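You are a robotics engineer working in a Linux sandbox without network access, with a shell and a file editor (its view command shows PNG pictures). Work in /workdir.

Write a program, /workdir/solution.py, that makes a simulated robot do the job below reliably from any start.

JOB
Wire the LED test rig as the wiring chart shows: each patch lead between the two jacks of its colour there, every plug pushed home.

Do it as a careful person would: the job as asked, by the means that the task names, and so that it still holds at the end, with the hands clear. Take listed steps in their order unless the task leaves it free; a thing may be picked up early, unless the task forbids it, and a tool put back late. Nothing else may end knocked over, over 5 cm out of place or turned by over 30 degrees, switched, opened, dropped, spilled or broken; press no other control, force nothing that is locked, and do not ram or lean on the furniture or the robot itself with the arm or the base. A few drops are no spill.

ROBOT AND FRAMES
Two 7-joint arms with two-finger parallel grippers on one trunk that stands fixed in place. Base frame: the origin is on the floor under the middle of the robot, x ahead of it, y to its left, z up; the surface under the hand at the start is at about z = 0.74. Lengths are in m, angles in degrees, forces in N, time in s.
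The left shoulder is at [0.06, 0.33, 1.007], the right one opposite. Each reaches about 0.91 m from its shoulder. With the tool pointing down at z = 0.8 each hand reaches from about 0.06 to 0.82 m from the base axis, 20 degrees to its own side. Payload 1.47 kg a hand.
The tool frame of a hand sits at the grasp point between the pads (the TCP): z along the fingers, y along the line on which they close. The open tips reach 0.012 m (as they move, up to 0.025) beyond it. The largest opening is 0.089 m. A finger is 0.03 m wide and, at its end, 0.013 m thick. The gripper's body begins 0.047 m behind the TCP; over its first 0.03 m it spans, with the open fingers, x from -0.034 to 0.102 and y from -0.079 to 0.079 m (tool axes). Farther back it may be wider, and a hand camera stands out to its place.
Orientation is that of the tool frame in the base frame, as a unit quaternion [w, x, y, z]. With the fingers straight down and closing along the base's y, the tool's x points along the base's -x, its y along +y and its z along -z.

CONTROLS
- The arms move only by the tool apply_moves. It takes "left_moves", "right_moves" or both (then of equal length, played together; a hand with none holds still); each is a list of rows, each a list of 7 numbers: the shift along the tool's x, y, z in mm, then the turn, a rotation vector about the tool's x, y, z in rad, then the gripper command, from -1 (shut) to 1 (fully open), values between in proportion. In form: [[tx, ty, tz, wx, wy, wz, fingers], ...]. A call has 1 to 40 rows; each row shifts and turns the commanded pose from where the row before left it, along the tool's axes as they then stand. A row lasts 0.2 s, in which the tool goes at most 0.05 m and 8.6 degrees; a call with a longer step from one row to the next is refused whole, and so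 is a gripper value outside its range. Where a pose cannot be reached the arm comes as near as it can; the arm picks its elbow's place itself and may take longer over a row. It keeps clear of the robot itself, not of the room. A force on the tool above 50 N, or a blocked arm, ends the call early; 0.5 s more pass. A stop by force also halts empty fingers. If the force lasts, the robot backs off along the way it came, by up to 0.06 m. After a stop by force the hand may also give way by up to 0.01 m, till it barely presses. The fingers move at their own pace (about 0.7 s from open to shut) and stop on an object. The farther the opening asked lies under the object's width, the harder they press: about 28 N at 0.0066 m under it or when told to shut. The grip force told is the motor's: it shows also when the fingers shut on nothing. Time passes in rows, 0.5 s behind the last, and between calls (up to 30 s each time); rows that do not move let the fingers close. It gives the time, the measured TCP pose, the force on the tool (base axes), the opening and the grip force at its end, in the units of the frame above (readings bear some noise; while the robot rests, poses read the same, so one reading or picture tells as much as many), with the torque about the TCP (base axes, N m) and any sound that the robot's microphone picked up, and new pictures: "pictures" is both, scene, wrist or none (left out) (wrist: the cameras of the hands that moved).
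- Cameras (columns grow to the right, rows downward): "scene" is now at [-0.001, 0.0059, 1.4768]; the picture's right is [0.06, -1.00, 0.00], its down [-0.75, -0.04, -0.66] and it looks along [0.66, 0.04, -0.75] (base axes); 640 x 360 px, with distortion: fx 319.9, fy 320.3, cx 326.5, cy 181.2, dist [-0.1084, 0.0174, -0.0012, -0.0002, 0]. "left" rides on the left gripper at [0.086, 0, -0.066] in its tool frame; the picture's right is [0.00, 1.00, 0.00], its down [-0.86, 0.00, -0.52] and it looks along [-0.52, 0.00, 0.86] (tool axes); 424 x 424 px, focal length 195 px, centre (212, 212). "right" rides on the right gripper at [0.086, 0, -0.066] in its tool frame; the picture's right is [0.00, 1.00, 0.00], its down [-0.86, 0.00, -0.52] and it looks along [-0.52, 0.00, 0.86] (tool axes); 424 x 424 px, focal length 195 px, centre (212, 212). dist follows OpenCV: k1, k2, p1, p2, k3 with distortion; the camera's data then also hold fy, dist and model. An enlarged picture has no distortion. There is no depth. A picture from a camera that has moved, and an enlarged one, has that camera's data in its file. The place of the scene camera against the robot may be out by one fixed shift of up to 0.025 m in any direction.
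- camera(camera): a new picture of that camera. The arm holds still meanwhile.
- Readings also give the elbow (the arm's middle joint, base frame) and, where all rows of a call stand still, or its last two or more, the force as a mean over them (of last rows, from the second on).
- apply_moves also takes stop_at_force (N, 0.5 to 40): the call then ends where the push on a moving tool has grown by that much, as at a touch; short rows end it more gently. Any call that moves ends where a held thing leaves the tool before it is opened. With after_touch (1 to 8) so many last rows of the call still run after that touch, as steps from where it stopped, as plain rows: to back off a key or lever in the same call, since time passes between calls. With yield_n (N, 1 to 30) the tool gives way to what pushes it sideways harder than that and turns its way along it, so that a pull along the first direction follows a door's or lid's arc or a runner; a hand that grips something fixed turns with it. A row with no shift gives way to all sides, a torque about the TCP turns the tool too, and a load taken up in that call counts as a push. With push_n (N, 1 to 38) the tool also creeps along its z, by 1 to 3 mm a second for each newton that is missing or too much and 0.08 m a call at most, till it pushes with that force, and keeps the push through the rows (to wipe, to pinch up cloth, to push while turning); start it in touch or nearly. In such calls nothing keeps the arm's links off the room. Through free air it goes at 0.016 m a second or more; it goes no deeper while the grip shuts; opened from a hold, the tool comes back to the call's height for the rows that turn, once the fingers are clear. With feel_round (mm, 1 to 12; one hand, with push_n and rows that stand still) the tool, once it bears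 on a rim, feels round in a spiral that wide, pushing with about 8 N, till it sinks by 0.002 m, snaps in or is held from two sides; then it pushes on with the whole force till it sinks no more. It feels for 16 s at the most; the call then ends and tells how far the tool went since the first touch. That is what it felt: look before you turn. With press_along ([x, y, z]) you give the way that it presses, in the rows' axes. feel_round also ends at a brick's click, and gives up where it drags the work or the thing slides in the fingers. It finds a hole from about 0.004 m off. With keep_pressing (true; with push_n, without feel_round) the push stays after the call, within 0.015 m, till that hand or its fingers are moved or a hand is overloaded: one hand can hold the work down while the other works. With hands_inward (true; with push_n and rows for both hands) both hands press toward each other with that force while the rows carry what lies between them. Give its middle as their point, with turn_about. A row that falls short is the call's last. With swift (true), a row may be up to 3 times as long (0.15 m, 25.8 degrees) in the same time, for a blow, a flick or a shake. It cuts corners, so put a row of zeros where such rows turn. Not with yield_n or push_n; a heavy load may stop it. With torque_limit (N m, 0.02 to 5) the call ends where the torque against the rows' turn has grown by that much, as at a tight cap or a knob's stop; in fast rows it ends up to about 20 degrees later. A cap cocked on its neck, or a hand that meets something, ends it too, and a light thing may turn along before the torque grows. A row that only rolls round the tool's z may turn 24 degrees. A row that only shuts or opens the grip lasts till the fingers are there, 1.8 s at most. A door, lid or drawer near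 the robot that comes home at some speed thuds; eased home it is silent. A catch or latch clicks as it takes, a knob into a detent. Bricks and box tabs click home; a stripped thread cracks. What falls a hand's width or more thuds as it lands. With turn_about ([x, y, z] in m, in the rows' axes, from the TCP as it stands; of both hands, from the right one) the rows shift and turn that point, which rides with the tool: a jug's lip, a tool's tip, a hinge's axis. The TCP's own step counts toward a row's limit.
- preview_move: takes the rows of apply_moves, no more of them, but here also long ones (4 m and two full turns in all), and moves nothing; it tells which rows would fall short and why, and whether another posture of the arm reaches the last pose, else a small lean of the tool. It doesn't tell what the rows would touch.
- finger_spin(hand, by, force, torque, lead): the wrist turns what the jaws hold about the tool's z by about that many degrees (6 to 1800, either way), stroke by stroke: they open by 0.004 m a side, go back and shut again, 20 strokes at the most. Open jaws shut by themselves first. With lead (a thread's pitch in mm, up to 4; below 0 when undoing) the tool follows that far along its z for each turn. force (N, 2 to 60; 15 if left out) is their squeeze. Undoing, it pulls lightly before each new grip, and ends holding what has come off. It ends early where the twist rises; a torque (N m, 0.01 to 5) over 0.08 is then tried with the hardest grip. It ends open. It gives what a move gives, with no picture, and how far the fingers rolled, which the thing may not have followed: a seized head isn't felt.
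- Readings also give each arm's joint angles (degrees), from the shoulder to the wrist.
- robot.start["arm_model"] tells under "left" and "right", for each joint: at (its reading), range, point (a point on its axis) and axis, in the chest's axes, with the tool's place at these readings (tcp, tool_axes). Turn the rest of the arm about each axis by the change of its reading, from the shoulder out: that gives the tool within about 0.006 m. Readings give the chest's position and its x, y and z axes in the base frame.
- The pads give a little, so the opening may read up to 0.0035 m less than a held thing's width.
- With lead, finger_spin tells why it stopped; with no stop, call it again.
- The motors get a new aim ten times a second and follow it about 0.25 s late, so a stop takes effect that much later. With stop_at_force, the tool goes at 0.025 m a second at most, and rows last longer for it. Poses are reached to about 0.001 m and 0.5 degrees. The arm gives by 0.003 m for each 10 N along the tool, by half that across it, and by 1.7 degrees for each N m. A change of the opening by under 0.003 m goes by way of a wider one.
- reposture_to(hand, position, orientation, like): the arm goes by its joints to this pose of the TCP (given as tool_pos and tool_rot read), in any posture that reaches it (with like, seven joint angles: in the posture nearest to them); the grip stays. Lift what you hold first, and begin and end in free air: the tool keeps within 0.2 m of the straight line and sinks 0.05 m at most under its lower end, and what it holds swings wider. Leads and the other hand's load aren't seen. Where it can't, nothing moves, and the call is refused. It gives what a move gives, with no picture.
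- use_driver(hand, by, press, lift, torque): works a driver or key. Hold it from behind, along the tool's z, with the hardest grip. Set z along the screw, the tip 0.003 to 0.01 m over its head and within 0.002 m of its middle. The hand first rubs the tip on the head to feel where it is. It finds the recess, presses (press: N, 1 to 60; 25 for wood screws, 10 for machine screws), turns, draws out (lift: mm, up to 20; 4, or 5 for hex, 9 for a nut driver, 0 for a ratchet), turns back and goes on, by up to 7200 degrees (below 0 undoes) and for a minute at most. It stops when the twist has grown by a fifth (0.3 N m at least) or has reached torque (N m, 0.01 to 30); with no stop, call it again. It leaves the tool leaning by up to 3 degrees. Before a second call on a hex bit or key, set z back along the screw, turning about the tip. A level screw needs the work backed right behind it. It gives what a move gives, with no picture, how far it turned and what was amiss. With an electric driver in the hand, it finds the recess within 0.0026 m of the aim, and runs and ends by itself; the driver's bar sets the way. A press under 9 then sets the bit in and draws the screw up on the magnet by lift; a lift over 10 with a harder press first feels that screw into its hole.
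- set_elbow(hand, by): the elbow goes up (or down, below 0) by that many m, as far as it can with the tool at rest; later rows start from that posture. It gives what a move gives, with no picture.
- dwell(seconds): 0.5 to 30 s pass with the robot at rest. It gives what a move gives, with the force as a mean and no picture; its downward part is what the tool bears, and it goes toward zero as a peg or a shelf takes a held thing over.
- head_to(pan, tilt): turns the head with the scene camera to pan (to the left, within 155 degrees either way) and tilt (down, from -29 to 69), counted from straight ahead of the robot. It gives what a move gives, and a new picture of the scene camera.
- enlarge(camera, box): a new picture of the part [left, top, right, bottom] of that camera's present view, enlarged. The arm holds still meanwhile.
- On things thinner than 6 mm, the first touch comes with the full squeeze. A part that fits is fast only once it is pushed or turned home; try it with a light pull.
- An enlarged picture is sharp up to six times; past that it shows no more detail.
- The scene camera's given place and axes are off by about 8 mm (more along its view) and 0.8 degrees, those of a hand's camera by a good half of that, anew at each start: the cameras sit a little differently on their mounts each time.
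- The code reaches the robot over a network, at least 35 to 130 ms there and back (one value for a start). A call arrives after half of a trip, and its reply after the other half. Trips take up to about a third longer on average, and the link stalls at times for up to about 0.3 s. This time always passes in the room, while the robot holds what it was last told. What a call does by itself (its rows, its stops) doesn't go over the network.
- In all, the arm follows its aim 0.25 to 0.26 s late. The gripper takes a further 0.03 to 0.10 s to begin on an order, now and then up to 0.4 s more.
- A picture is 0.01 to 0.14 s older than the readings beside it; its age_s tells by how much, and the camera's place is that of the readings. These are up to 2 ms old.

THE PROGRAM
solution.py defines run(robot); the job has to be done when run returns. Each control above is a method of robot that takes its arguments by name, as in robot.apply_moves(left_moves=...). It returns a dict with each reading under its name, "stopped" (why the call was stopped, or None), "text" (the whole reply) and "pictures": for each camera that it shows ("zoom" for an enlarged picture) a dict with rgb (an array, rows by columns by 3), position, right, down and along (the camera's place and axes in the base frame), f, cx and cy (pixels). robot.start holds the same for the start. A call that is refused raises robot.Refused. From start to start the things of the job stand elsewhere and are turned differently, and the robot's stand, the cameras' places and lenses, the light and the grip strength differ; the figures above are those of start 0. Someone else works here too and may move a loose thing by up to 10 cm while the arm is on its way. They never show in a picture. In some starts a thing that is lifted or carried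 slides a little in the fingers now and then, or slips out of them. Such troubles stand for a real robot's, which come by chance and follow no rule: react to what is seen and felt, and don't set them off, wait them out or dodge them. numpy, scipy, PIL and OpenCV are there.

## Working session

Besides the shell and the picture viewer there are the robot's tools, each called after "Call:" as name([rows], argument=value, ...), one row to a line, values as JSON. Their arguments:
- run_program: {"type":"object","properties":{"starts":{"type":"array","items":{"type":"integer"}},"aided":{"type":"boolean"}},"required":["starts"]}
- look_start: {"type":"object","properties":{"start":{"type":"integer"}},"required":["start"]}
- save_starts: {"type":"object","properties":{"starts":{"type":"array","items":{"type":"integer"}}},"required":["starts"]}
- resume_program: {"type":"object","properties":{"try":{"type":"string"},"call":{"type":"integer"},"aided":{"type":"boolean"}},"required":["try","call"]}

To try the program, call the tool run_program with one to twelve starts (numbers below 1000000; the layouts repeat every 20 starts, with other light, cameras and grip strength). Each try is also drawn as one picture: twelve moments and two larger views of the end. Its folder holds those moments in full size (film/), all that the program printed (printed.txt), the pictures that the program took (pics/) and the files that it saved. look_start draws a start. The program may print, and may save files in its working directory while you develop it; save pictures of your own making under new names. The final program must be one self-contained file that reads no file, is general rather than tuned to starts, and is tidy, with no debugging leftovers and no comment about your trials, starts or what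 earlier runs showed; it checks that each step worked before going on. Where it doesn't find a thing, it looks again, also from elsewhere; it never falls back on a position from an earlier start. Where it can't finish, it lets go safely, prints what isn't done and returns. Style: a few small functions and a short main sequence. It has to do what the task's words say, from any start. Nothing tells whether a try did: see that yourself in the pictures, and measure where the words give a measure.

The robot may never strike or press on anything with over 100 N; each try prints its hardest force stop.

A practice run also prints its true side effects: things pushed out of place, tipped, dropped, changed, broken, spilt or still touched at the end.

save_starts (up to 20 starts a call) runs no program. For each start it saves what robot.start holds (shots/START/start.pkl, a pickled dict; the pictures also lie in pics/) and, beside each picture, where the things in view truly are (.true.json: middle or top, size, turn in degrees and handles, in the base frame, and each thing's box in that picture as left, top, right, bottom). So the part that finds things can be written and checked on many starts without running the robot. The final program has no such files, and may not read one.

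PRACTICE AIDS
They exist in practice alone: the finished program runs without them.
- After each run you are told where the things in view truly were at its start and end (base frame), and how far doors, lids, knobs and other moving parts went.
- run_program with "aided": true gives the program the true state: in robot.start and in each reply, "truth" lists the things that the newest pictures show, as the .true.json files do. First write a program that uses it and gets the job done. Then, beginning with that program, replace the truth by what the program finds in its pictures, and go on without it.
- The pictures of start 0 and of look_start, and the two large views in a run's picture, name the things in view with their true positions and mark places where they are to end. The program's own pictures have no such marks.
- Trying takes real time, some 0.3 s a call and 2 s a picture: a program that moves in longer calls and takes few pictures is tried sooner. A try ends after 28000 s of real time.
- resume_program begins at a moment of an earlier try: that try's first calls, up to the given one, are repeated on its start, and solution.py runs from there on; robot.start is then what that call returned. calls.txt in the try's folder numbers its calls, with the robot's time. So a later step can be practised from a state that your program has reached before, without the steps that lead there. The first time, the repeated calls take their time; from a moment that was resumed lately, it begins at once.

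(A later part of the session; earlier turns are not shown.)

View /workdir/viz/a.png

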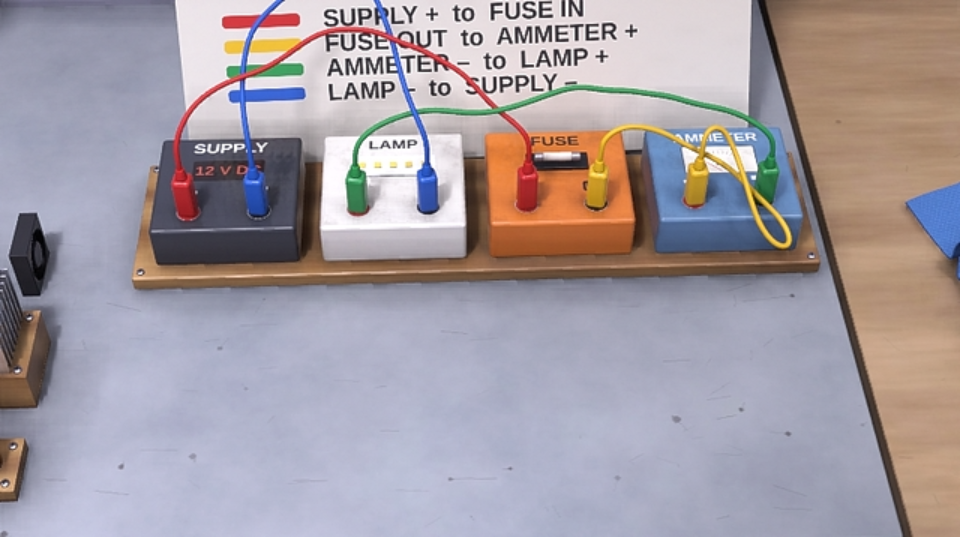

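```bash
cd /workdir && cat p1_vision.py
```

```text
"""Wire the LED test rig as its wiring chart shows.

The head camera reads the chart and finds the jacks; each hand camera is then calibrated on
those jacks. A plug is taken from the bench with the hand leaning toward its pin, stood
upright by pitching the hand, pushed into its jack from the front and tried with a light pull.
Lengths are in metres and angles in degrees.
"""
import itertools
from collections import namedtuple

import cv2
import numpy as np
from scipy.optimize import least_squares, linear_sum_assignment
from scipy.spatial.transform import Rotation

UP = np.array([0.0, 0.0, 1.0])
BENCH_Z = 0.74

# The rig: four boxes in a row, each with a red jack on the left and a black one on the right.
BOX_PITCH, BOX_HEIGHT, JACK_GAP = 0.116, 0.047, 0.048
JACK_ALONG = np.array([(1.5 - box) * BOX_PITCH + side * JACK_GAP / 2 for box in range(4) for side in (1, -1)])

# A plug: a rounded square body with the pin at one end and a boot for the cable at the other.
BODY_HALF, BODY_ROUND = np.array([0.015, 0.0064, 0.0064]), 0.002
PIN_LENGTH, CABLE_LENGTH = 0.018, 0.32

# For each colour: its hue, how far the hue may stray, and the least saturation.
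COLOURS = {"red": (-3, 14, 0.36), "yellow": (52, 16, 0.33), "green": (140, 30, 0.27), "blue": (226, 11, 0.42)}

# A plug's pose: the middle of its body, and axes with x toward the pin and z toward the hand.
Plug = namedtuple("Plug", "centre axes")


def unit(vector):
    return vector / np.linalg.norm(vector)


def turn(order, *angles):
    return Rotation.from_euler(order, angles if len(angles) > 1 else angles[0], degrees=True).as_matrix()


def heading(vector):
    return float(np.degrees(np.arctan2(vector[1], vector[0])))


# ---------------------------------------------------------------- pictures

class View:
    """A picture with its camera's pose, corrected by a shift and a turn in the camera's own axes."""

    def __init__(self, picture, fix=np.zeros(6)):
        self.rgb, self.f = picture.get("rgb"), float(picture["f"])
        self.middle = np.array([picture["cx"], picture["cy"]]) - 0.5
        axes = np.column_stack([picture["right"], picture["down"], picture["along"]])
        self.told = np.array(picture["position"], float), Rotation.from_matrix(axes).as_matrix()
        self.correct(fix)

    def correct(self, fix):
        position, axes = self.told
        self.position = position + axes @ fix[:3]
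        self.axes = axes @ Rotation.from_rotvec(fix[3:]).as_matrix()
        return self

    def project(self, points):
        local = (np.asarray(points) - self.position) @ self.axes
        return local[..., :2] / np.maximum(local[..., 2:], 1e-3) * self.f + self.middle

    def pixels_per_metre(self, points):
        return self.f / np.maximum((np.asarray(points) - self.position) @ self.axes[:, 2], 1e-3)

    def on_level(self, pixel, z):
        ray = self.axes @ np.append((np.asarray(pixel) - self.middle) / self.f, 1.0)
        return self.position + ray * (z - self.position[2]) / min(ray[2], -1e-3)

    def shows(self, point, margin=8):
        pixel = self.project(point)
        return bool(np.all(pixel > margin) and np.all(pixel < np.array(self.rgb.shape[1::-1]) - margin))

    def sample(self, points):
        pixels = self.project(points).astype(np.float32)
        return cv2.remap(self.rgb, pixels[..., 0], pixels[..., 1], cv2.INTER_CUBIC)


def colour_mask(rgb, colour):
    hue, spread, least = COLOURS[colour]
    hsv = cv2.cvtColor(cv2.GaussianBlur(rgb.astype(np.float32) / 255, (0, 0), 0.6), cv2.COLOR_RGB2HSV)
    near = np.abs((hsv[..., 0] - hue + 180) % 360 - 180) < spread
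    return (near & (hsv[..., 1] > least) & (hsv[..., 2] > 0.12)).astype(np.uint8)


def disc(diameter):
    size = max(1, int(diameter) | 1)
    return cv2.getStructuringElement(cv2.MORPH_ELLIPSE, (size, size))


def blobs(mask):
    """The middle, area, width and height of each patch of a mask."""
    _, _, stats, middles = cv2.connectedComponentsWithStats(mask)
    return [(middle, s[4], s[2], s[3]) for middle, s in zip(middles[1:], stats[1:])]


def level_grid(centre, half, step):
    offsets = np.arange(-half, half + step / 2, step)
    x, y = np.meshgrid(offsets, offsets, indexing="ij")
    return centre + np.stack([x, y, np.zeros_like(x)], -1)


# ---------------------------------------------------------------- the rig and its chart

def find_ring(view, guess, reach):
    """The middle of the concentric rings near a guessed jack, and how ring-like it is (0 to 1)."""
    step, radius = 0.0005, 19
    points = level_grid(guess, reach + 0.012, step)
    flat = np.sqrt(cv2.GaussianBlur(view.sample(points).astype(np.float32), (0, 0), 1.2))
    along_x, along_y = np.gradient(flat, axis=(0, 1))
    edges = ((along_x + 1j * along_y) ** 2).sum(-1)
    edges /= np.sqrt(np.abs(edges)) + 1e-6
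    span = np.arange(-radius, radius + 1)
    spokes = span[:, None] + 1j * span[None, :]
    window = (np.abs(spokes) > 3) & (np.abs(spokes) < radius)
    radial = window * np.exp(2j * np.angle(spokes))

    def gather(field, kernel):
        return cv2.filter2D(field.astype(np.float32), -1, kernel.astype(np.float32))

    score = gather(edges.real, radial.real) + gather(edges.imag, radial.imag)
    score /= gather(np.abs(edges), window) + 0.02 * window.sum()
    inner = score[24:-24, 24:-24]
    i, j = np.add(np.unravel_index(inner.argmax(), inner.shape), 24)
    peaks = [0.5 * (a - c) / min(a - 2 * b + c, -1e-9) for a, b, c in (score[i - 1:i + 2, j], score[i, j - 1:j + 2])]
    return points[i, j] + step * np.append(np.clip(peaks, -0.5, 0.5), 0), float(score[i, j])


def sight_jacks(view, jacks, reach):
    """The pixel of each jack that is clearly seen near its expected place, by the jack's number."""
    rings = {k: find_ring(view, jack, reach) for k, jack in enumerate(jacks) if view.shows(jack, 15)}
    return {k: view.project(ring) for k, (ring, score) in rings.items() if score > 0.66}


def find_jack_row(view):
    """The eight jacks from left to right, found by their four evenly spaced red rings; or None."""
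    spots = []
    for middle, area, _, _ in blobs(colour_mask(view.rgb, "red")):
        spot = view.on_level(middle, BENCH_Z + BOX_HEIGHT)
        if 2e-5 < area / view.pixels_per_metre(spot) ** 2 < 3e-4:
            spots.append(spot)
    for left, right in itertools.permutations(spots, 2):
        row = (left - right) / (3 * BOX_PITCH)
        if abs(np.linalg.norm(row) - 1) < 0.06 and row[1] > 0.6:
            jacks = left + np.outer(JACK_ALONG - JACK_ALONG[0], row)
            if all(min(np.linalg.norm(spot - jack) for spot in spots) < 0.006 for jack in jacks[2:6:2]):
                return jacks
    return None


def calibrate(sightings, jacks, jacks_known=False):
    """A camera's correction and the jacks' places that best explain its (view, pixels) sightings."""
    def place(x):
        return jacks if jacks_known else jacks + x[6:9] + np.outer(JACK_ALONG, x[9:12])

    def errors(x):
        misses = [(view.correct(x[:6]).project(place(x)[list(seen)]) - list(seen.values())).ravel()
                  for view, seen in sightings]
        return np.concatenate(misses + [8 * x])

    fit = least_squares(errors, np.zeros(12), loss="soft_l1", f_scale=0.3, x_scale=1e-3)
    fit = least_squares(errors, fit.x, loss="cauchy", f_scale=0.2, x_scale=1e-3)
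    return fit.x[:6], place(fit.x), float(np.percentile(np.abs(fit.fun[:-12]), 75))


def chart_dots(rgb):
    """The chart's row of eight terminal dots from left to right, each as (pixel, colour); or None."""
    for size in (7, 5, 9, 11, 13):
        dots = []
        for colour in COLOURS:
            solid = cv2.morphologyEx(colour_mask(rgb, colour), cv2.MORPH_OPEN, disc(size))
            dots += [(middle, colour) for middle, area, width, height in blobs(solid)
                     if max(width, height) < min(3.2 * size, 1.5 * min(width, height)) and area > 0.6 * width * height]
        for (first, _), (last, _) in itertools.combinations(dots, 2):
            length, (dx, dy) = np.linalg.norm(last - first), unit(last - first + 1e-9)
            row = sorted((dot for dot in dots if abs((dot[0] - first) @ (-dy, dx)) < 0.01 * length), key=lambda d: d[0][0])
            if sorted(colour for _, colour in row) == sorted(2 * list(COLOURS)):
                gaps = np.diff([pixel[0] for pixel, _ in row])
                if gaps.max() < 1.7 * gaps.min():
                    return row
    return None


def paint_between(rgb, pixels):
    """The colour halfway between each pair of pixels, relative to the brightest of them."""
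    middles = np.reshape(pixels, (4, 2, 2)).mean(1)
    paints = np.array([np.median(cv2.getRectSubPix(rgb, (5, 5), tuple(map(float, m))), axis=(0, 1)) for m in middles])
    return paints / paints.max()


def read_wiring(chart, rig, jacks):
    """For each colour its two jacks' numbers, or None. Panels and boxes are paired by their paint."""
    dots = chart_dots(chart.rgb)
    if dots is None:
        return None
    panels = paint_between(chart.rgb, [pixel for pixel, _ in dots])
    boxes = paint_between(rig.rgb, rig.project(jacks))
    box_of = linear_sum_assignment(np.linalg.norm(panels[:, None] - boxes[None], axis=2))[1]
    return {colour: [int(2 * box_of[n // 2] + n % 2) for n, dot in enumerate(dots) if dot[1] == colour]
            for colour in COLOURS}


# ---------------------------------------------------------------- plugs in pictures

CORNERS = np.array(list(itertools.product((-1, 1), repeat=3))) * (BODY_HALF - BODY_ROUND)
EDGES = np.array([(a, a + bit) for a in range(8) for bit in (1, 2, 4) if not a & bit])
BOOT = np.array([[-BODY_HALF[0], 0, 0], [-BODY_HALF[0] - 0.01, 0, 0]])
BOOT_RADII = np.array([0.004, 0.002])
FAN = np.array([(np.cos(a), np.sin(a)) for a in np.linspace(0, np.pi, 8, endpoint=False)])


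def outside_hull(view, balls, radii, edges, pixels):
    """How many pixels each pixel lies outside the outline of the hull round some balls."""
    middles = view.project(balls)
    sides = (middles[edges[:, 1]] - middles[edges[:, 0]])[:, ::-1] * (1, -1) + 1e-9
    normals = np.vstack([sides / np.linalg.norm(sides, axis=1, keepdims=True), FAN])
    normals = np.vstack([normals, -normals])
    extent = (middles @ normals.T + (radii * view.pixels_per_metre(balls))[:, None]).max(0)
    return (pixels @ normals.T - extent).max(1)


def outside_body(view, plug, pixels):
    """How far each pixel lies outside a plug's body, in metres at the plug."""
    distance = outside_hull(view, plug.centre + CORNERS @ plug.axes.T, BODY_ROUND, EDGES, pixels)
    return distance / view.pixels_per_metre(plug.centre)


def outside_boot(view, plug, pixels):
    """How far each pixel lies outside the boot and the start of the cable, in metres at the plug."""
    distance = outside_hull(view, plug.centre + BOOT @ plug.axes.T, BOOT_RADII, np.array([(0, 1)]), pixels)
    return distance / view.pixels_per_metre(plug.centre)


def plug_mask(view, colour, near):
    """The mask of a colour, with gleams on a plug near the given point filled in."""
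    return cv2.morphologyEx(colour_mask(view.rgb, colour), cv2.MORPH_CLOSE, disc(0.002 * view.pixels_per_metre(near)))


def outline(view, mask, plug, within):
    """Points on the edge of a mask near the outline of a plug's body, leaving out the boot and cable."""
    contours = cv2.findContours(mask, cv2.RETR_LIST, cv2.CHAIN_APPROX_NONE)[0]
    points = np.vstack([np.zeros((0, 2))] + [c[:, 0] for c in contours if len(c) > 12])
    points = points[np.all((points > 0) & (points < np.array(mask.shape[::-1]) - 1), axis=1)]
    points = points[(np.abs(outside_body(view, plug, points)) < within) & (outside_boot(view, plug, points) > 0.001)]
    return points[::1 + len(points) // 250]


def fit_plug(shots, guess, leeway):
    """The plug whose outline best matches the (view, mask) shots.

    leeway: how far it may shift along (m) and turn about (degrees) each axis of the guess."""
    scale = np.concatenate([leeway[:3], np.radians(leeway[3:])])

    def moved(x):
        change = x * scale
        return Plug(guess.centre + guess.axes @ change[:3], guess.axes @ Rotation.from_rotvec(change[3:]).as_matrix())

    def errors(x, outlines, tolerance):
        misses = [(outside_body(view, moved(x), points) + 0.5 / view.pixels_per_metre(guess.centre)) / tolerance
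                  for (view, _), points in zip(shots, outlines)]
        return np.concatenate([np.sign(m) * np.sqrt(np.log1p(m ** 2) * 40 / max(len(m), 40)) for m in misses] + [x])

    x = np.zeros(6)
    for tolerance in (0.002, 0.001, 0.0004):
        outlines = [outline(view, mask, moved(x), 4 * tolerance) for view, mask in shots]
        x = least_squares(errors, x, args=(outlines, tolerance), max_nfev=12, ftol=1e-3).x
    return moved(x)


def match(view, mask, plug):
    """How well a mask fills the plug's outline and leaves its surroundings empty (1 at best)."""
    reach = 0.03 * view.pixels_per_metre(plug.centre)
    span = np.linspace(-reach, reach, 60)
    pixels = np.rint(view.project(plug.centre) + np.stack(np.meshgrid(span, span), -1).reshape(-1, 2)).astype(int)
    pixels = pixels[np.all((pixels >= 0) & (pixels < mask.shape[::-1]), axis=1)]
    distance = np.minimum(outside_body(view, plug, pixels), outside_boot(view, plug, pixels))
    coloured = mask[pixels[:, 1], pixels[:, 0]]
    inside, around = coloured[distance < -0.0005], coloured[(distance > 0.001) & (distance < 0.004)]
    return float(inside.mean() - around.mean()) if len(inside) > 20 and len(around) > 20 else 0.0


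def plugs_in(view, colour, resting_place):
    """The lying plugs of a colour that a view shows; resting_place(view, pixel) tells where one could be."""
    mask = plug_mask(view, colour, view.on_level(np.array(view.rgb.shape[1::-1]) / 2, BENCH_Z))
    size = view.pixels_per_metre(view.on_level(np.array(view.rgb.shape[1::-1]) / 2, BENCH_Z))
    found = []
    for middle, area, _, _ in blobs(cv2.morphologyEx(mask, cv2.MORPH_OPEN, disc(0.007 * size))):
        centre = resting_place(view, middle)
        if centre is None or not 1.2e-4 < area / view.pixels_per_metre(centre) ** 2 < 9e-4:
            continue
        guess = max((Plug(centre, turn("z", yaw)) for yaw in range(0, 360, 15)), key=lambda p: match(view, mask, p))
        fits = [fit_plug([(view, mask)], Plug(centre, guess.axes @ turn("z", flip)), (0.01, 0.01, 0.0003, 1, 1, 30))
                for flip in (0, 180)]
        plug = max(fits, key=lambda p: match(view, mask, p))
        if match(view, mask, plug) > 0.6:
            found.append(plug)
    return found
```

```bash
cd /workdir && cat p2_robot.py && cat dbg.py build.sh && cat ana.py && cat kin.py && cat mont.py
```

```text
# ---------------------------------------------------------------- the robot

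LEAN = 25.0
FINGER_CORNER = np.array([0.015, 0.0, 0.025])
FULL_OPENING = 0.089
PARK_JOINTS = [0, -25, 0, 135, 0, 70, -100]

# A hand's pose: at yaw 0 and pitch 0 the fingers point down with the camera ahead; pitch raises them forward.
Pose = namedtuple("Pose", "position yaw pitch")


class Setback(Exception):
    """A step did not work out."""


def attitude(yaw, pitch):
    return turn("ZY", yaw, -pitch) @ np.diag([1.0, -1.0, -1.0])


def raised(pose, height):
    return pose._replace(position=pose.position + height * UP)


class Rig:
    """The row of jacks, with axes toward the back, the left and up."""

    def __init__(self, jacks):
        self.jacks, self.centre = jacks, jacks.mean(0)
        self.yaw = heading(jacks[0] - jacks[-1]) - 90
        self.axes = turn("z", self.yaw)

    def local(self, points):
        return (points - self.centre) @ self.axes

    def point(self, offsets):
        return self.centre + np.asarray(offsets) @ self.axes.T

    def region(self, back, left, up):
        return self.point(list(itertools.product(back, left, up)))

    def resting_place(self, view, pixel):
        """Where a plug seen at this pixel would lie: on a box, on the bench, or None if far from the rig."""
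        on_box = view.on_level(pixel, self.centre[2] + BODY_HALF[2])
        back, left, _ = self.local(on_box)
        if -0.02 < back < 0.09 and abs(left) < 2 * BOX_PITCH:
            return on_box
        on_bench = view.on_level(pixel, self.centre[2] - BOX_HEIGHT + BODY_HALF[2])
        back, left, _ = self.local(on_bench)
        return on_bench if -0.4 < back < 0.09 and abs(left) < 0.36 else None


def zoom(robot, camera, whole, points, fix):
    """An enlarged view of the given points; whole is the camera's present view."""
    pixels = whole.project(points)
    size = np.array(robot.start["pictures"][camera]["rgb"].shape[1::-1])
    low, high = np.clip(pixels.min(0), 0, size - 40), np.clip(pixels.max(0), 0, size)
    box = [int(v) for v in (*low, *np.maximum(high, low + 40))]
    return View(robot.enlarge(camera=camera, box=box)["pictures"]["zoom"], fix)


class Head:
    def __init__(self, robot):
        self.robot, self.fix, self.whole = robot, np.zeros(6), None

    def face(self, pan, tilt):
        self.whole = View(self.robot.head_to(pan=pan, tilt=tilt)["pictures"]["scene"], self.fix)

    def look(self, points):
        return zoom(self.robot, "scene", self.whole.correct(self.fix), points, self.fix)


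class Hand:
    def __init__(self, robot, name):
        self.robot, self.name, self.side = robot, name, 1 if name == "left" else -1
        self.reply, self.opening = robot.start, FULL_OPENING
        self.fix, self.rig = np.zeros(6), None
        self.lens = View(robot.start["pictures"][name])
        self.mount = self.axes.T @ (self.lens.position - self.position), self.axes.T @ self.lens.axes

    @property
    def position(self):
        return np.array(self.reply[self.name + "_tool_pos"])

    @property
    def axes(self):
        w, x, y, z = self.reply[self.name + "_tool_rot"]
        return Rotation.from_quat([x, y, z, w]).as_matrix()

    @property
    def pose(self):
        """The measured pose, with the yaw counted the way round that this wrist can turn."""
        axes, least = self.axes, -180 - 30 * self.side
        yaw = (heading(axes[:, 1]) + 90 - least) % 360 + least
        forward, _, up = turn("z", -yaw) @ axes[:, 2]
        return Pose(self.position, yaw, float(np.degrees(np.arctan2(forward, -up))))

    @property
    def width(self):
        return self.reply[self.name + "_gripper_width"]

    def rows(self, goals, step):
        """The rows that lead from the measured pose through the goals."""
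        rows, start, position, axes = [], self.pose, self.position, self.axes
        for goal in goals:
            sweep = np.hypot(goal.yaw - start.yaw, goal.pitch - start.pitch)
            count = int(max(np.linalg.norm(goal.position - start.position) / step, sweep / 7.5)) + 1
            for share in np.arange(1, count + 1) / count:
                there = Pose(*(a + share * (b - a) for a, b in zip(start, goal)))
                spin = Rotation.from_matrix(axes.T @ attitude(there.yaw, there.pitch)).as_rotvec()
                spin *= min(1.0, np.radians(8.5) / (np.linalg.norm(spin) + 1e-9))
                rows.append([*(1000 * axes.T @ (there.position - position)), *spin])
                position, axes = there.position, axes @ Rotation.from_rotvec(spin).as_matrix()
            start = goal
        return rows

    def moves(self, rows):
        fingers = 2 * self.opening / FULL_OPENING - 1
        return {self.name + "_moves": [[float(v) for v in row] + [fingers] for row in rows]}

    def play(self, rows, **options):
        """Run the rows; tell whether they ran to their end."""
        for first in range(0, len(rows), 40):
            self.reply = self.robot.apply_moves(**self.moves(rows[first:first + 40]), **options)
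            if self.reply["stopped"]:
                return False
        return True

    def glide(self, *goals, step=0.035, **options):
        return self.play(self.rows(goals, step) + [[0] * 6] * 2, **options)

    def go(self, *goals, within=0.01, **options):
        """Move through the goals and make sure of having arrived."""
        for _ in range(3):
            if not self.glide(*goals, **options):
                break
            goals = goals[-1:]
            if np.linalg.norm(self.position - goals[0].position) < within:
                return
        if np.linalg.norm(self.position - goals[-1].position) > max(within, 0.002):
            raise Setback(f"the {self.name} hand did not get where it was sent")

    def grip(self, opening):
        self.opening = opening
        self.play([[0] * 6] * 3)

    def park(self):
        """Go up and aside, out of the head camera's view, into a known posture."""
        home = Pose(np.array([0.38, 0.42 * self.side, 1.02]), -90.0 * self.side, 0.0)
        here = self.pose
        above = raised(here, max(0.0, home.position[2] - 0.06 - here.position[2]))
        self.glide(above, home._replace(yaw=here.yaw) if abs(here.yaw) > 150 else home)
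        x, y, z, w = Rotation.from_matrix(attitude(home.yaw, home.pitch)).as_quat()
        self.reply = self.robot.reposture_to(hand=self.name, position=home.position.tolist(),
                                             orientation=[w, x, y, z], like=PARK_JOINTS)

    def aimed_at(self, target, distance, yaw, pitch):
        """The pose in which the hand's camera looks straight at a target from a distance."""
        offset, axes = self.mount
        return Pose(target - attitude(yaw, pitch) @ (offset + distance * axes[:, 2]), yaw, pitch)

    def look(self, centre=None, reach=0.04):
        """The hand camera's whole view, or an enlarged one round a point."""
        if centre is None:
            return View(self.robot.camera(camera=self.name)["pictures"][self.name], self.fix)
        offset, axes = self.mount
        self.lens.told = self.position + self.axes @ offset, self.axes @ axes
        self.lens.correct(self.fix)
        corners = centre + reach * np.array([[-1, -1, 0], [1, 1, 0]]) @ self.lens.axes.T
        return zoom(self.robot, self.name, self.lens, corners, self.fix)


# ---------------------------------------------------------------- getting to know the rig

def survey(head):
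    """Find the rig and read its chart with the head camera."""
    for pan, tilt in ((-3, 48), (-20, 48), (15, 48), (-3, 38), (-3, 58)):
        head.face(pan, tilt)
        ahead = head.whole.on_level(head.whole.middle, BENCH_Z)
        jacks = find_jack_row(head.look(level_grid(ahead, 0.2, 0.4).reshape(-1, 3) + [[0, -0.2, 0], [0, 0.2, 0]] * 2))
        if jacks is None:
            continue
        rig = Rig(jacks)
        head.face(heading(rig.centre), tilt)
        close = head.look(rig.region((-0.03, 0.09), (-0.26, 0.26), (0,)))
        seen = sight_jacks(close, jacks, 0.01)
        wiring = read_wiring(head.look(rig.region((0.12, 0.26), (-0.3, 0.3), (0.02, 0.24))), close, jacks)
        if len(seen) >= 6 and wiring:
            return rig, wiring, (close, seen)
    raise Setback("the rig and its chart were not found")


def learn_rig(hand, rough):
    """Look at the jacks from several sides; this fixes both their places and the camera's seat."""
    sightings = []
    views = ((-135, 20, 0.1), (-90, 25, 0.1), (-80, -15, 0.12), (-45, 40, 0.08), (0, 60, 0.08), (-15, 50, 0.0))
    for yaw, pitch, along in views:
        target = rough.point((-0.05 if yaw < -60 else 0, along * hand.side, 0))
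        hand.glide(hand.aimed_at(target, 0.24, rough.yaw + yaw * hand.side, pitch))
        view = hand.look()
        sightings.append((view, sight_jacks(view, rough.jacks, 0.02) ))
    hand.fix, jacks, miss = calibrate([s for s in sightings if s[1]], rough.jacks)
    hand.rig = Rig(jacks)
    hand.park()
    print(hand.name, np.round(hand.fix * 1000, 1), np.round(hand.rig.centre, 4), round(miss, 2), [len(s[1]) for s in sightings])


# ---------------------------------------------------------------- one plug

def grasp_pose(plug, hand):
    pin = plug.axes[:, 0]
    least = -180 - 30 * hand.side
    yaw = (heading(-pin) - least) % 360 + least
    corner = plug.centre - pin * (BODY_HALF[0] - 0.0005) - UP * (BODY_HALF[2] - 0.0012)
    return Pose(corner - attitude(yaw, -LEAN) @ FINGER_CORNER, yaw, -LEAN)


def examine(hand, colour, plug):
    """Find a lying plug exactly, by a look from above and one from the pose before the grasp."""
    for _ in range(3):
        yaw = grasp_pose(plug, hand).yaw
        over = hand.aimed_at(plug.centre, 0.2, yaw, 10)
        hand.go(raised(over, 0.04), over)
        top = hand.look(plug.centre, 0.08)
        seen = plugs_in(top, colour, hand.rig.resting_place)
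        if not seen:
            break
        plug = min(seen, key=lambda p: np.linalg.norm(p.centre - plug.centre))
        hand.go(raised(grasp_pose(plug, hand), 0.06))
        shots = [(view, plug_mask(view, colour, plug.centre)) for view in (top, hand.look(plug.centre))]
        plug = fit_plug(shots, plug, (0.01, 0.01, 0.01, 30, 1, 20))
        if min(match(view, mask, plug) for view, mask in shots) > 0.6:
            return plug
    raise Setback(f"the {colour} plug was not where it had been seen")


def pick(hand, colour, plug):
    """Take a plug by its body; return its pose in the tool's axes."""
    hand.opening = 0.022
    plug = examine(hand, colour, plug)
    NOTE("examined", colour=colour, plug=plug)
    grasp = grasp_pose(plug, hand)
    hand.go(raised(grasp, 0.018), within=0.0006)
    hand.glide(grasp, step=0.004, stop_at_force=5)
    NOTE("down", err=hand.position - grasp.position)
    hand.grip(0.0)
    if not 0.010 < hand.width < 0.015:
        raise Setback(f"the fingers did not close on the {colour} plug")
    centre = hand.axes.T @ (plug.centre - hand.position) * (1, 0, 1)
    pin = unit(hand.axes.T @ plug.axes[:, 0] * (1, 0, 1))
    return Plug(centre, np.column_stack([pin, (0, 1, 0), np.cross(pin, (0, 1, 0))]))


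def upright(held, tip, yaw):
    """The hand's pose in which the held plug stands upright with its pin's tip at the given point."""
    pin = held.axes[:, 0]
    pitch = float(np.degrees(np.arctan2(-pin[0], pin[2])))
    return Pose(tip - attitude(yaw, pitch) @ (held.centre + pin * (BODY_HALF[0] + PIN_LENGTH)), yaw, pitch)


def plug_in(hand, colour, held, number):
    rig, jack = hand.rig, hand.rig.jacks[number]
    yaw = rig.yaw + float(np.clip(heading(jack - (0.06, 0.33 * hand.side, 0)) * 0.4, -15, 15))
    here = hand.pose
    lifted = here._replace(position=here.position + attitude(here.yaw, 0)[:, 0] * 0.015 + 0.05 * UP)
    hand.go(lifted, step=0.02)
    NOTE("lifted", held=held, view=hand.look(hand.position + hand.axes @ held.centre, 0.025))
    hand.go(upright(held, jack + rig.axes @ (-0.07, 0, 0.02), yaw), step=0.02)
    NOTE("staged", held=held, view=hand.look(hand.position + hand.axes @ held.centre, 0.025))
    hand.go(upright(held, jack + rig.axes @ (-0.03, 0, 0.004), yaw), upright(held, jack + 0.004 * UP, yaw), step=0.015, within=0.0005)
    NOTE("hover", held=held, jack=jack, view=hand.look(hand.position + hand.axes @ held.centre, 0.025))
    for depth in (0, 3, 6, 9, 12, 14, 16, 18, 20, 22, 24):
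        ran = hand.glide(upright(held, jack - depth / 1000 * UP, yaw), step=0.001, stop_at_force=20)
        NOTE("entered", tip=hand.position + hand.axes @ (held.centre + held.axes[:, 0] * 0.033) - jack)
        if not ran or hand.reply[hand.name + "_ft_force"][2] > 20:
            break
    for _ in range(4):
        hand.glide(raised(hand.pose, 0.002), step=0.001)
        NOTE("pulled", tip=hand.position + hand.axes @ (held.centre + held.axes[:, 0] * 0.033) - jack)
        if hand.reply[hand.name + "_ft_force"][2] < -3:
            break
    hand.grip(0.024)
    here = hand.pose
    hand.go(here._replace(position=here.position - 0.07 * hand.axes[:, 2]), step=0.02)


def loose_plugs(head, rig, colour):
    view = head.look(rig.region((-0.3, 0.1), (-0.3, 0.3), (-BOX_HEIGHT,)))
    return plugs_in(view, colour, rig.resting_place)


def run(robot):
    head, hands = Head(robot), [Hand(robot, "left"), Hand(robot, "right")]
    for hand in hands:
        hand.park()
    rough, wiring, sighting = survey(head)
    for hand in hands:
        learn_rig(hand, rough)
        rough = hand.rig
    rig = Rig((hands[0].rig.jacks + hands[1].rig.jacks) / 2)
    head.fix = calibrate([sighting], rig.jacks, jacks_known=True)[0]
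    for colour in ("green", "red", "blue", "yellow"):
        free = sorted(wiring[colour])
        while free:
            plugs = [p for p in loose_plugs(head, rig, colour) if p.centre[2] < rig.centre[2] - 0.02 and abs(rig.local(p.centre)[1]) < 0.3 and rig.local(p.centre)[0] < -0.03]
            plugs.sort(key=lambda p: -p.centre[1])
            NOTE("loose", colour=colour, plugs=plugs)
            if len(plugs) != len(free):
                print("plugs", colour, len(plugs), free)
                break
            first = 0 if len(free) == 1 else min((0, 1), key=lambda i: np.linalg.norm(rig.jacks[free[i]] - plugs[1 - i].centre))
            hand = hands[0 if plugs[first].axes[1, 0] > 0 else 1]
            number = free.pop(first)
            try:
                plug_in(hand, colour, pick(hand, colour, plugs[first]), number)
            except Setback as setback:
                print(setback)
                hand.grip(0.024)
            hand.park()
    NOTE("end", view=head.look(rig.region((-0.2, 0.1), (-0.27, 0.27), (-BOX_HEIGHT, 0.05))))


import pickle, traceback
_LOG = []
def _plain(v):
    if isinstance(v, View): return {"view": dict(rgb=None, f=v.f, middle=v.middle, position=v.position, axes=v.axes)}
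    if isinstance(v, (Plug, Pose)): return tuple(v)
    if isinstance(v, list): return [_plain(x) for x in v]
    return v
def NOTE(tag, **kw):
    _LOG.append(("note", tag, {k: _plain(v) for k, v in kw.items()}))
class _Logger:
    def __init__(self, robot):
        self._r, self.start, self.Refused = robot, robot.start, robot.Refused
        _LOG.append(("start", {}, robot.start))
    def __getattr__(self, name):
        def call(**kw):
            try:
                r = getattr(self._r, name)(**kw)
            except self._r.Refused as e:
                _LOG.append(("refused", (name, kw), str(e))); raise
            _LOG.append((name, kw, r)); return r
        return call
_run = run
def run(robot):
    try:
        _run(_Logger(robot))
    except Exception:
        traceback.print_exc(limit=-3)
    finally:
        pickle.dump(_LOG, open("log.pkl", "wb"))
#!/bin/bash
cd /workdir
if [ "$1" = dbg ]; then cat p1_vision.py p2_robot.py dbg.py > solution.py; else cat p1_vision.py p2_robot.py | grep -v '^ *NOTE(' > solution.py; fi
python3 -c "import ast;ast.parse(open('solution.py').read())"
import pickle,sys,numpy as np,cv2,re
from lib import q2R
from kin import fk
np.set_printoptions(precision=1,suppress=True,linewidth=220)
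def load(d): return pickle.load(open(d+'/log.pkl','rb'))
def extra(r): return [l for l in r['text'].split('\n') if not l.startswith(('left_','right_','time','chest','head','left joints','right joints','hardest','stops so'))]
def lowest(h,q):
    p,R,P,A=fk(h,q); return P[5]
def dump(d,a=0,b=10**6):
    n=0
    for e in load(d):
        if e[0] not in('note','start','refused'): n+=1
        if not a<=n<=b: continue
        if e[0]=='note': print('   #',e[1],{k:(v*1000 if isinstance(v,np.ndarray) and v.shape==(3,) else v) for k,v in e[2].items() if k in('colour','err','tip','info')})
        elif e[0]=='refused': print('   REFUSED',e[1][0],e[2][:200])
        elif e[0] in('apply_moves','reposture_to'):
            kw,r=e[1:]; h=kw.get('hand') or ('left' if 'left_moves' in kw else 'right')
            o=''.join(f' {k[:5]}={v}' for k,v in kw.items() if k in('stop_at_force','push_n','feel_round'))
            print(n,e[0][:3],h[0],len(kw.get(h+'_moves',[])),o,f"t{r['time']:.0f}",np.array(r[h+'_tool_pos'])*1000,'F',np.round(r[h+'_ft_force']).astype(int),f"w{r[h+'_gripper_width']*1000:.1f}",np.round(r[h+'_joint angles']).astype(int),'wz%.0f'%(1000*lowest(h,r[h+'_joint angles'])[2]),*[x[:110] for x in extra(r)])
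        elif e[0]=='preview_move': print(n,'preview',e[2]['text'][:300])
if __name__=='__main__': dump(sys.argv[1],*map(int,sys.argv[2:]))
def views_of(L):
    """(index, hand, View) for each zoom; hand fixes taken from notes"""
import numpy as np,pickle
from scipy.spatial.transform import Rotation as Rot
from scipy.optimize import least_squares
M=pickle.load(open('/workdir/shots/0/start.pkl','rb'))['arm_model']
def fk(h,q):
    m=M[h]; T=np.eye(4); pts=[]; axs=[]
    for p,a,q0,qi in zip(m['point'],m['axis'],m['at'],q):
        p=np.array(p)+[0,0,1.0071]; a=np.array(a)/np.linalg.norm(a)
        pts.append(T[:3,:3]@p+T[:3,3]); axs.append(T[:3,:3]@a)
        R=Rot.from_rotvec(a*np.radians(qi-q0)).as_matrix(); E=np.eye(4);E[:3,:3]=R;E[:3,3]=p-R@p; T=T@E
    return T[:3,:3]@(np.array(m['tcp'])+[0,0,1.0071])+T[:3,3],T[:3,:3]@np.array(m['tool_axes']).T,np.array(pts),np.array(axs)
def att(yaw,pitch): return Rot.from_euler('ZY',[yaw,-pitch],degrees=True).as_matrix()@np.diag([1.,-1,-1])
def ik(h,p,R,q0,w=1e-4,j1=None):
    rng=np.array(M[h]['range']);q0=np.array(q0,float)
    def res(q):
        pp,RR,_,_=fk(h,q); return np.r_[pp-p,0.2*Rot.from_matrix(R.T@RR).as_rotvec(),w*np.radians(q-q0),0 if j1 is None else 0.05*np.radians(q[0]-j1)]
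    r=least_squares(res,np.clip(q0,rng[:,0]+1,rng[:,1]-1),bounds=(rng[:,0],rng[:,1])); return r.x,np.linalg.norm(r.fun[:6])
import sys,cv2,numpy as np,glob
# mont.py out cols height files...
out,cols,H=sys.argv[1],int(sys.argv[2]),int(sys.argv[3])
ims=[]
for f in sys.argv[4:]:
    im=cv2.imread(f)
    if im is None: continue
    im=cv2.resize(im,(int(im.shape[1]*H/im.shape[0]),H),interpolation=cv2.INTER_AREA if im.shape[0]>H else cv2.INTER_CUBIC)
    cv2.putText(im,'/'.join(f.split('/')[-1:])[:-4],(3,14),0,0.45,(0,255,255),1); ims.append(im)
rows=[np.hstack(ims[i:i+cols]) for i in range(0,len(ims),cols)]
W=max(r.shape[1] for r in rows)
cv2.imwrite(out,np.vstack([np.pad(r,((0,0),(0,W-r.shape[1]),(0,0))) for r in rows]))
```

```bash
cd /workdir; ls runs runs/007_start0 | head -60; nproc
```

```text
runs:
002_start1
003_start0
004_start0
005_start0
005_start13
005_start2
005_start3
006_start0
007_start0

runs/007_start0:
calls.txt
film
film.png
log.pkl
pics
printed.txt
solution.py
2
```

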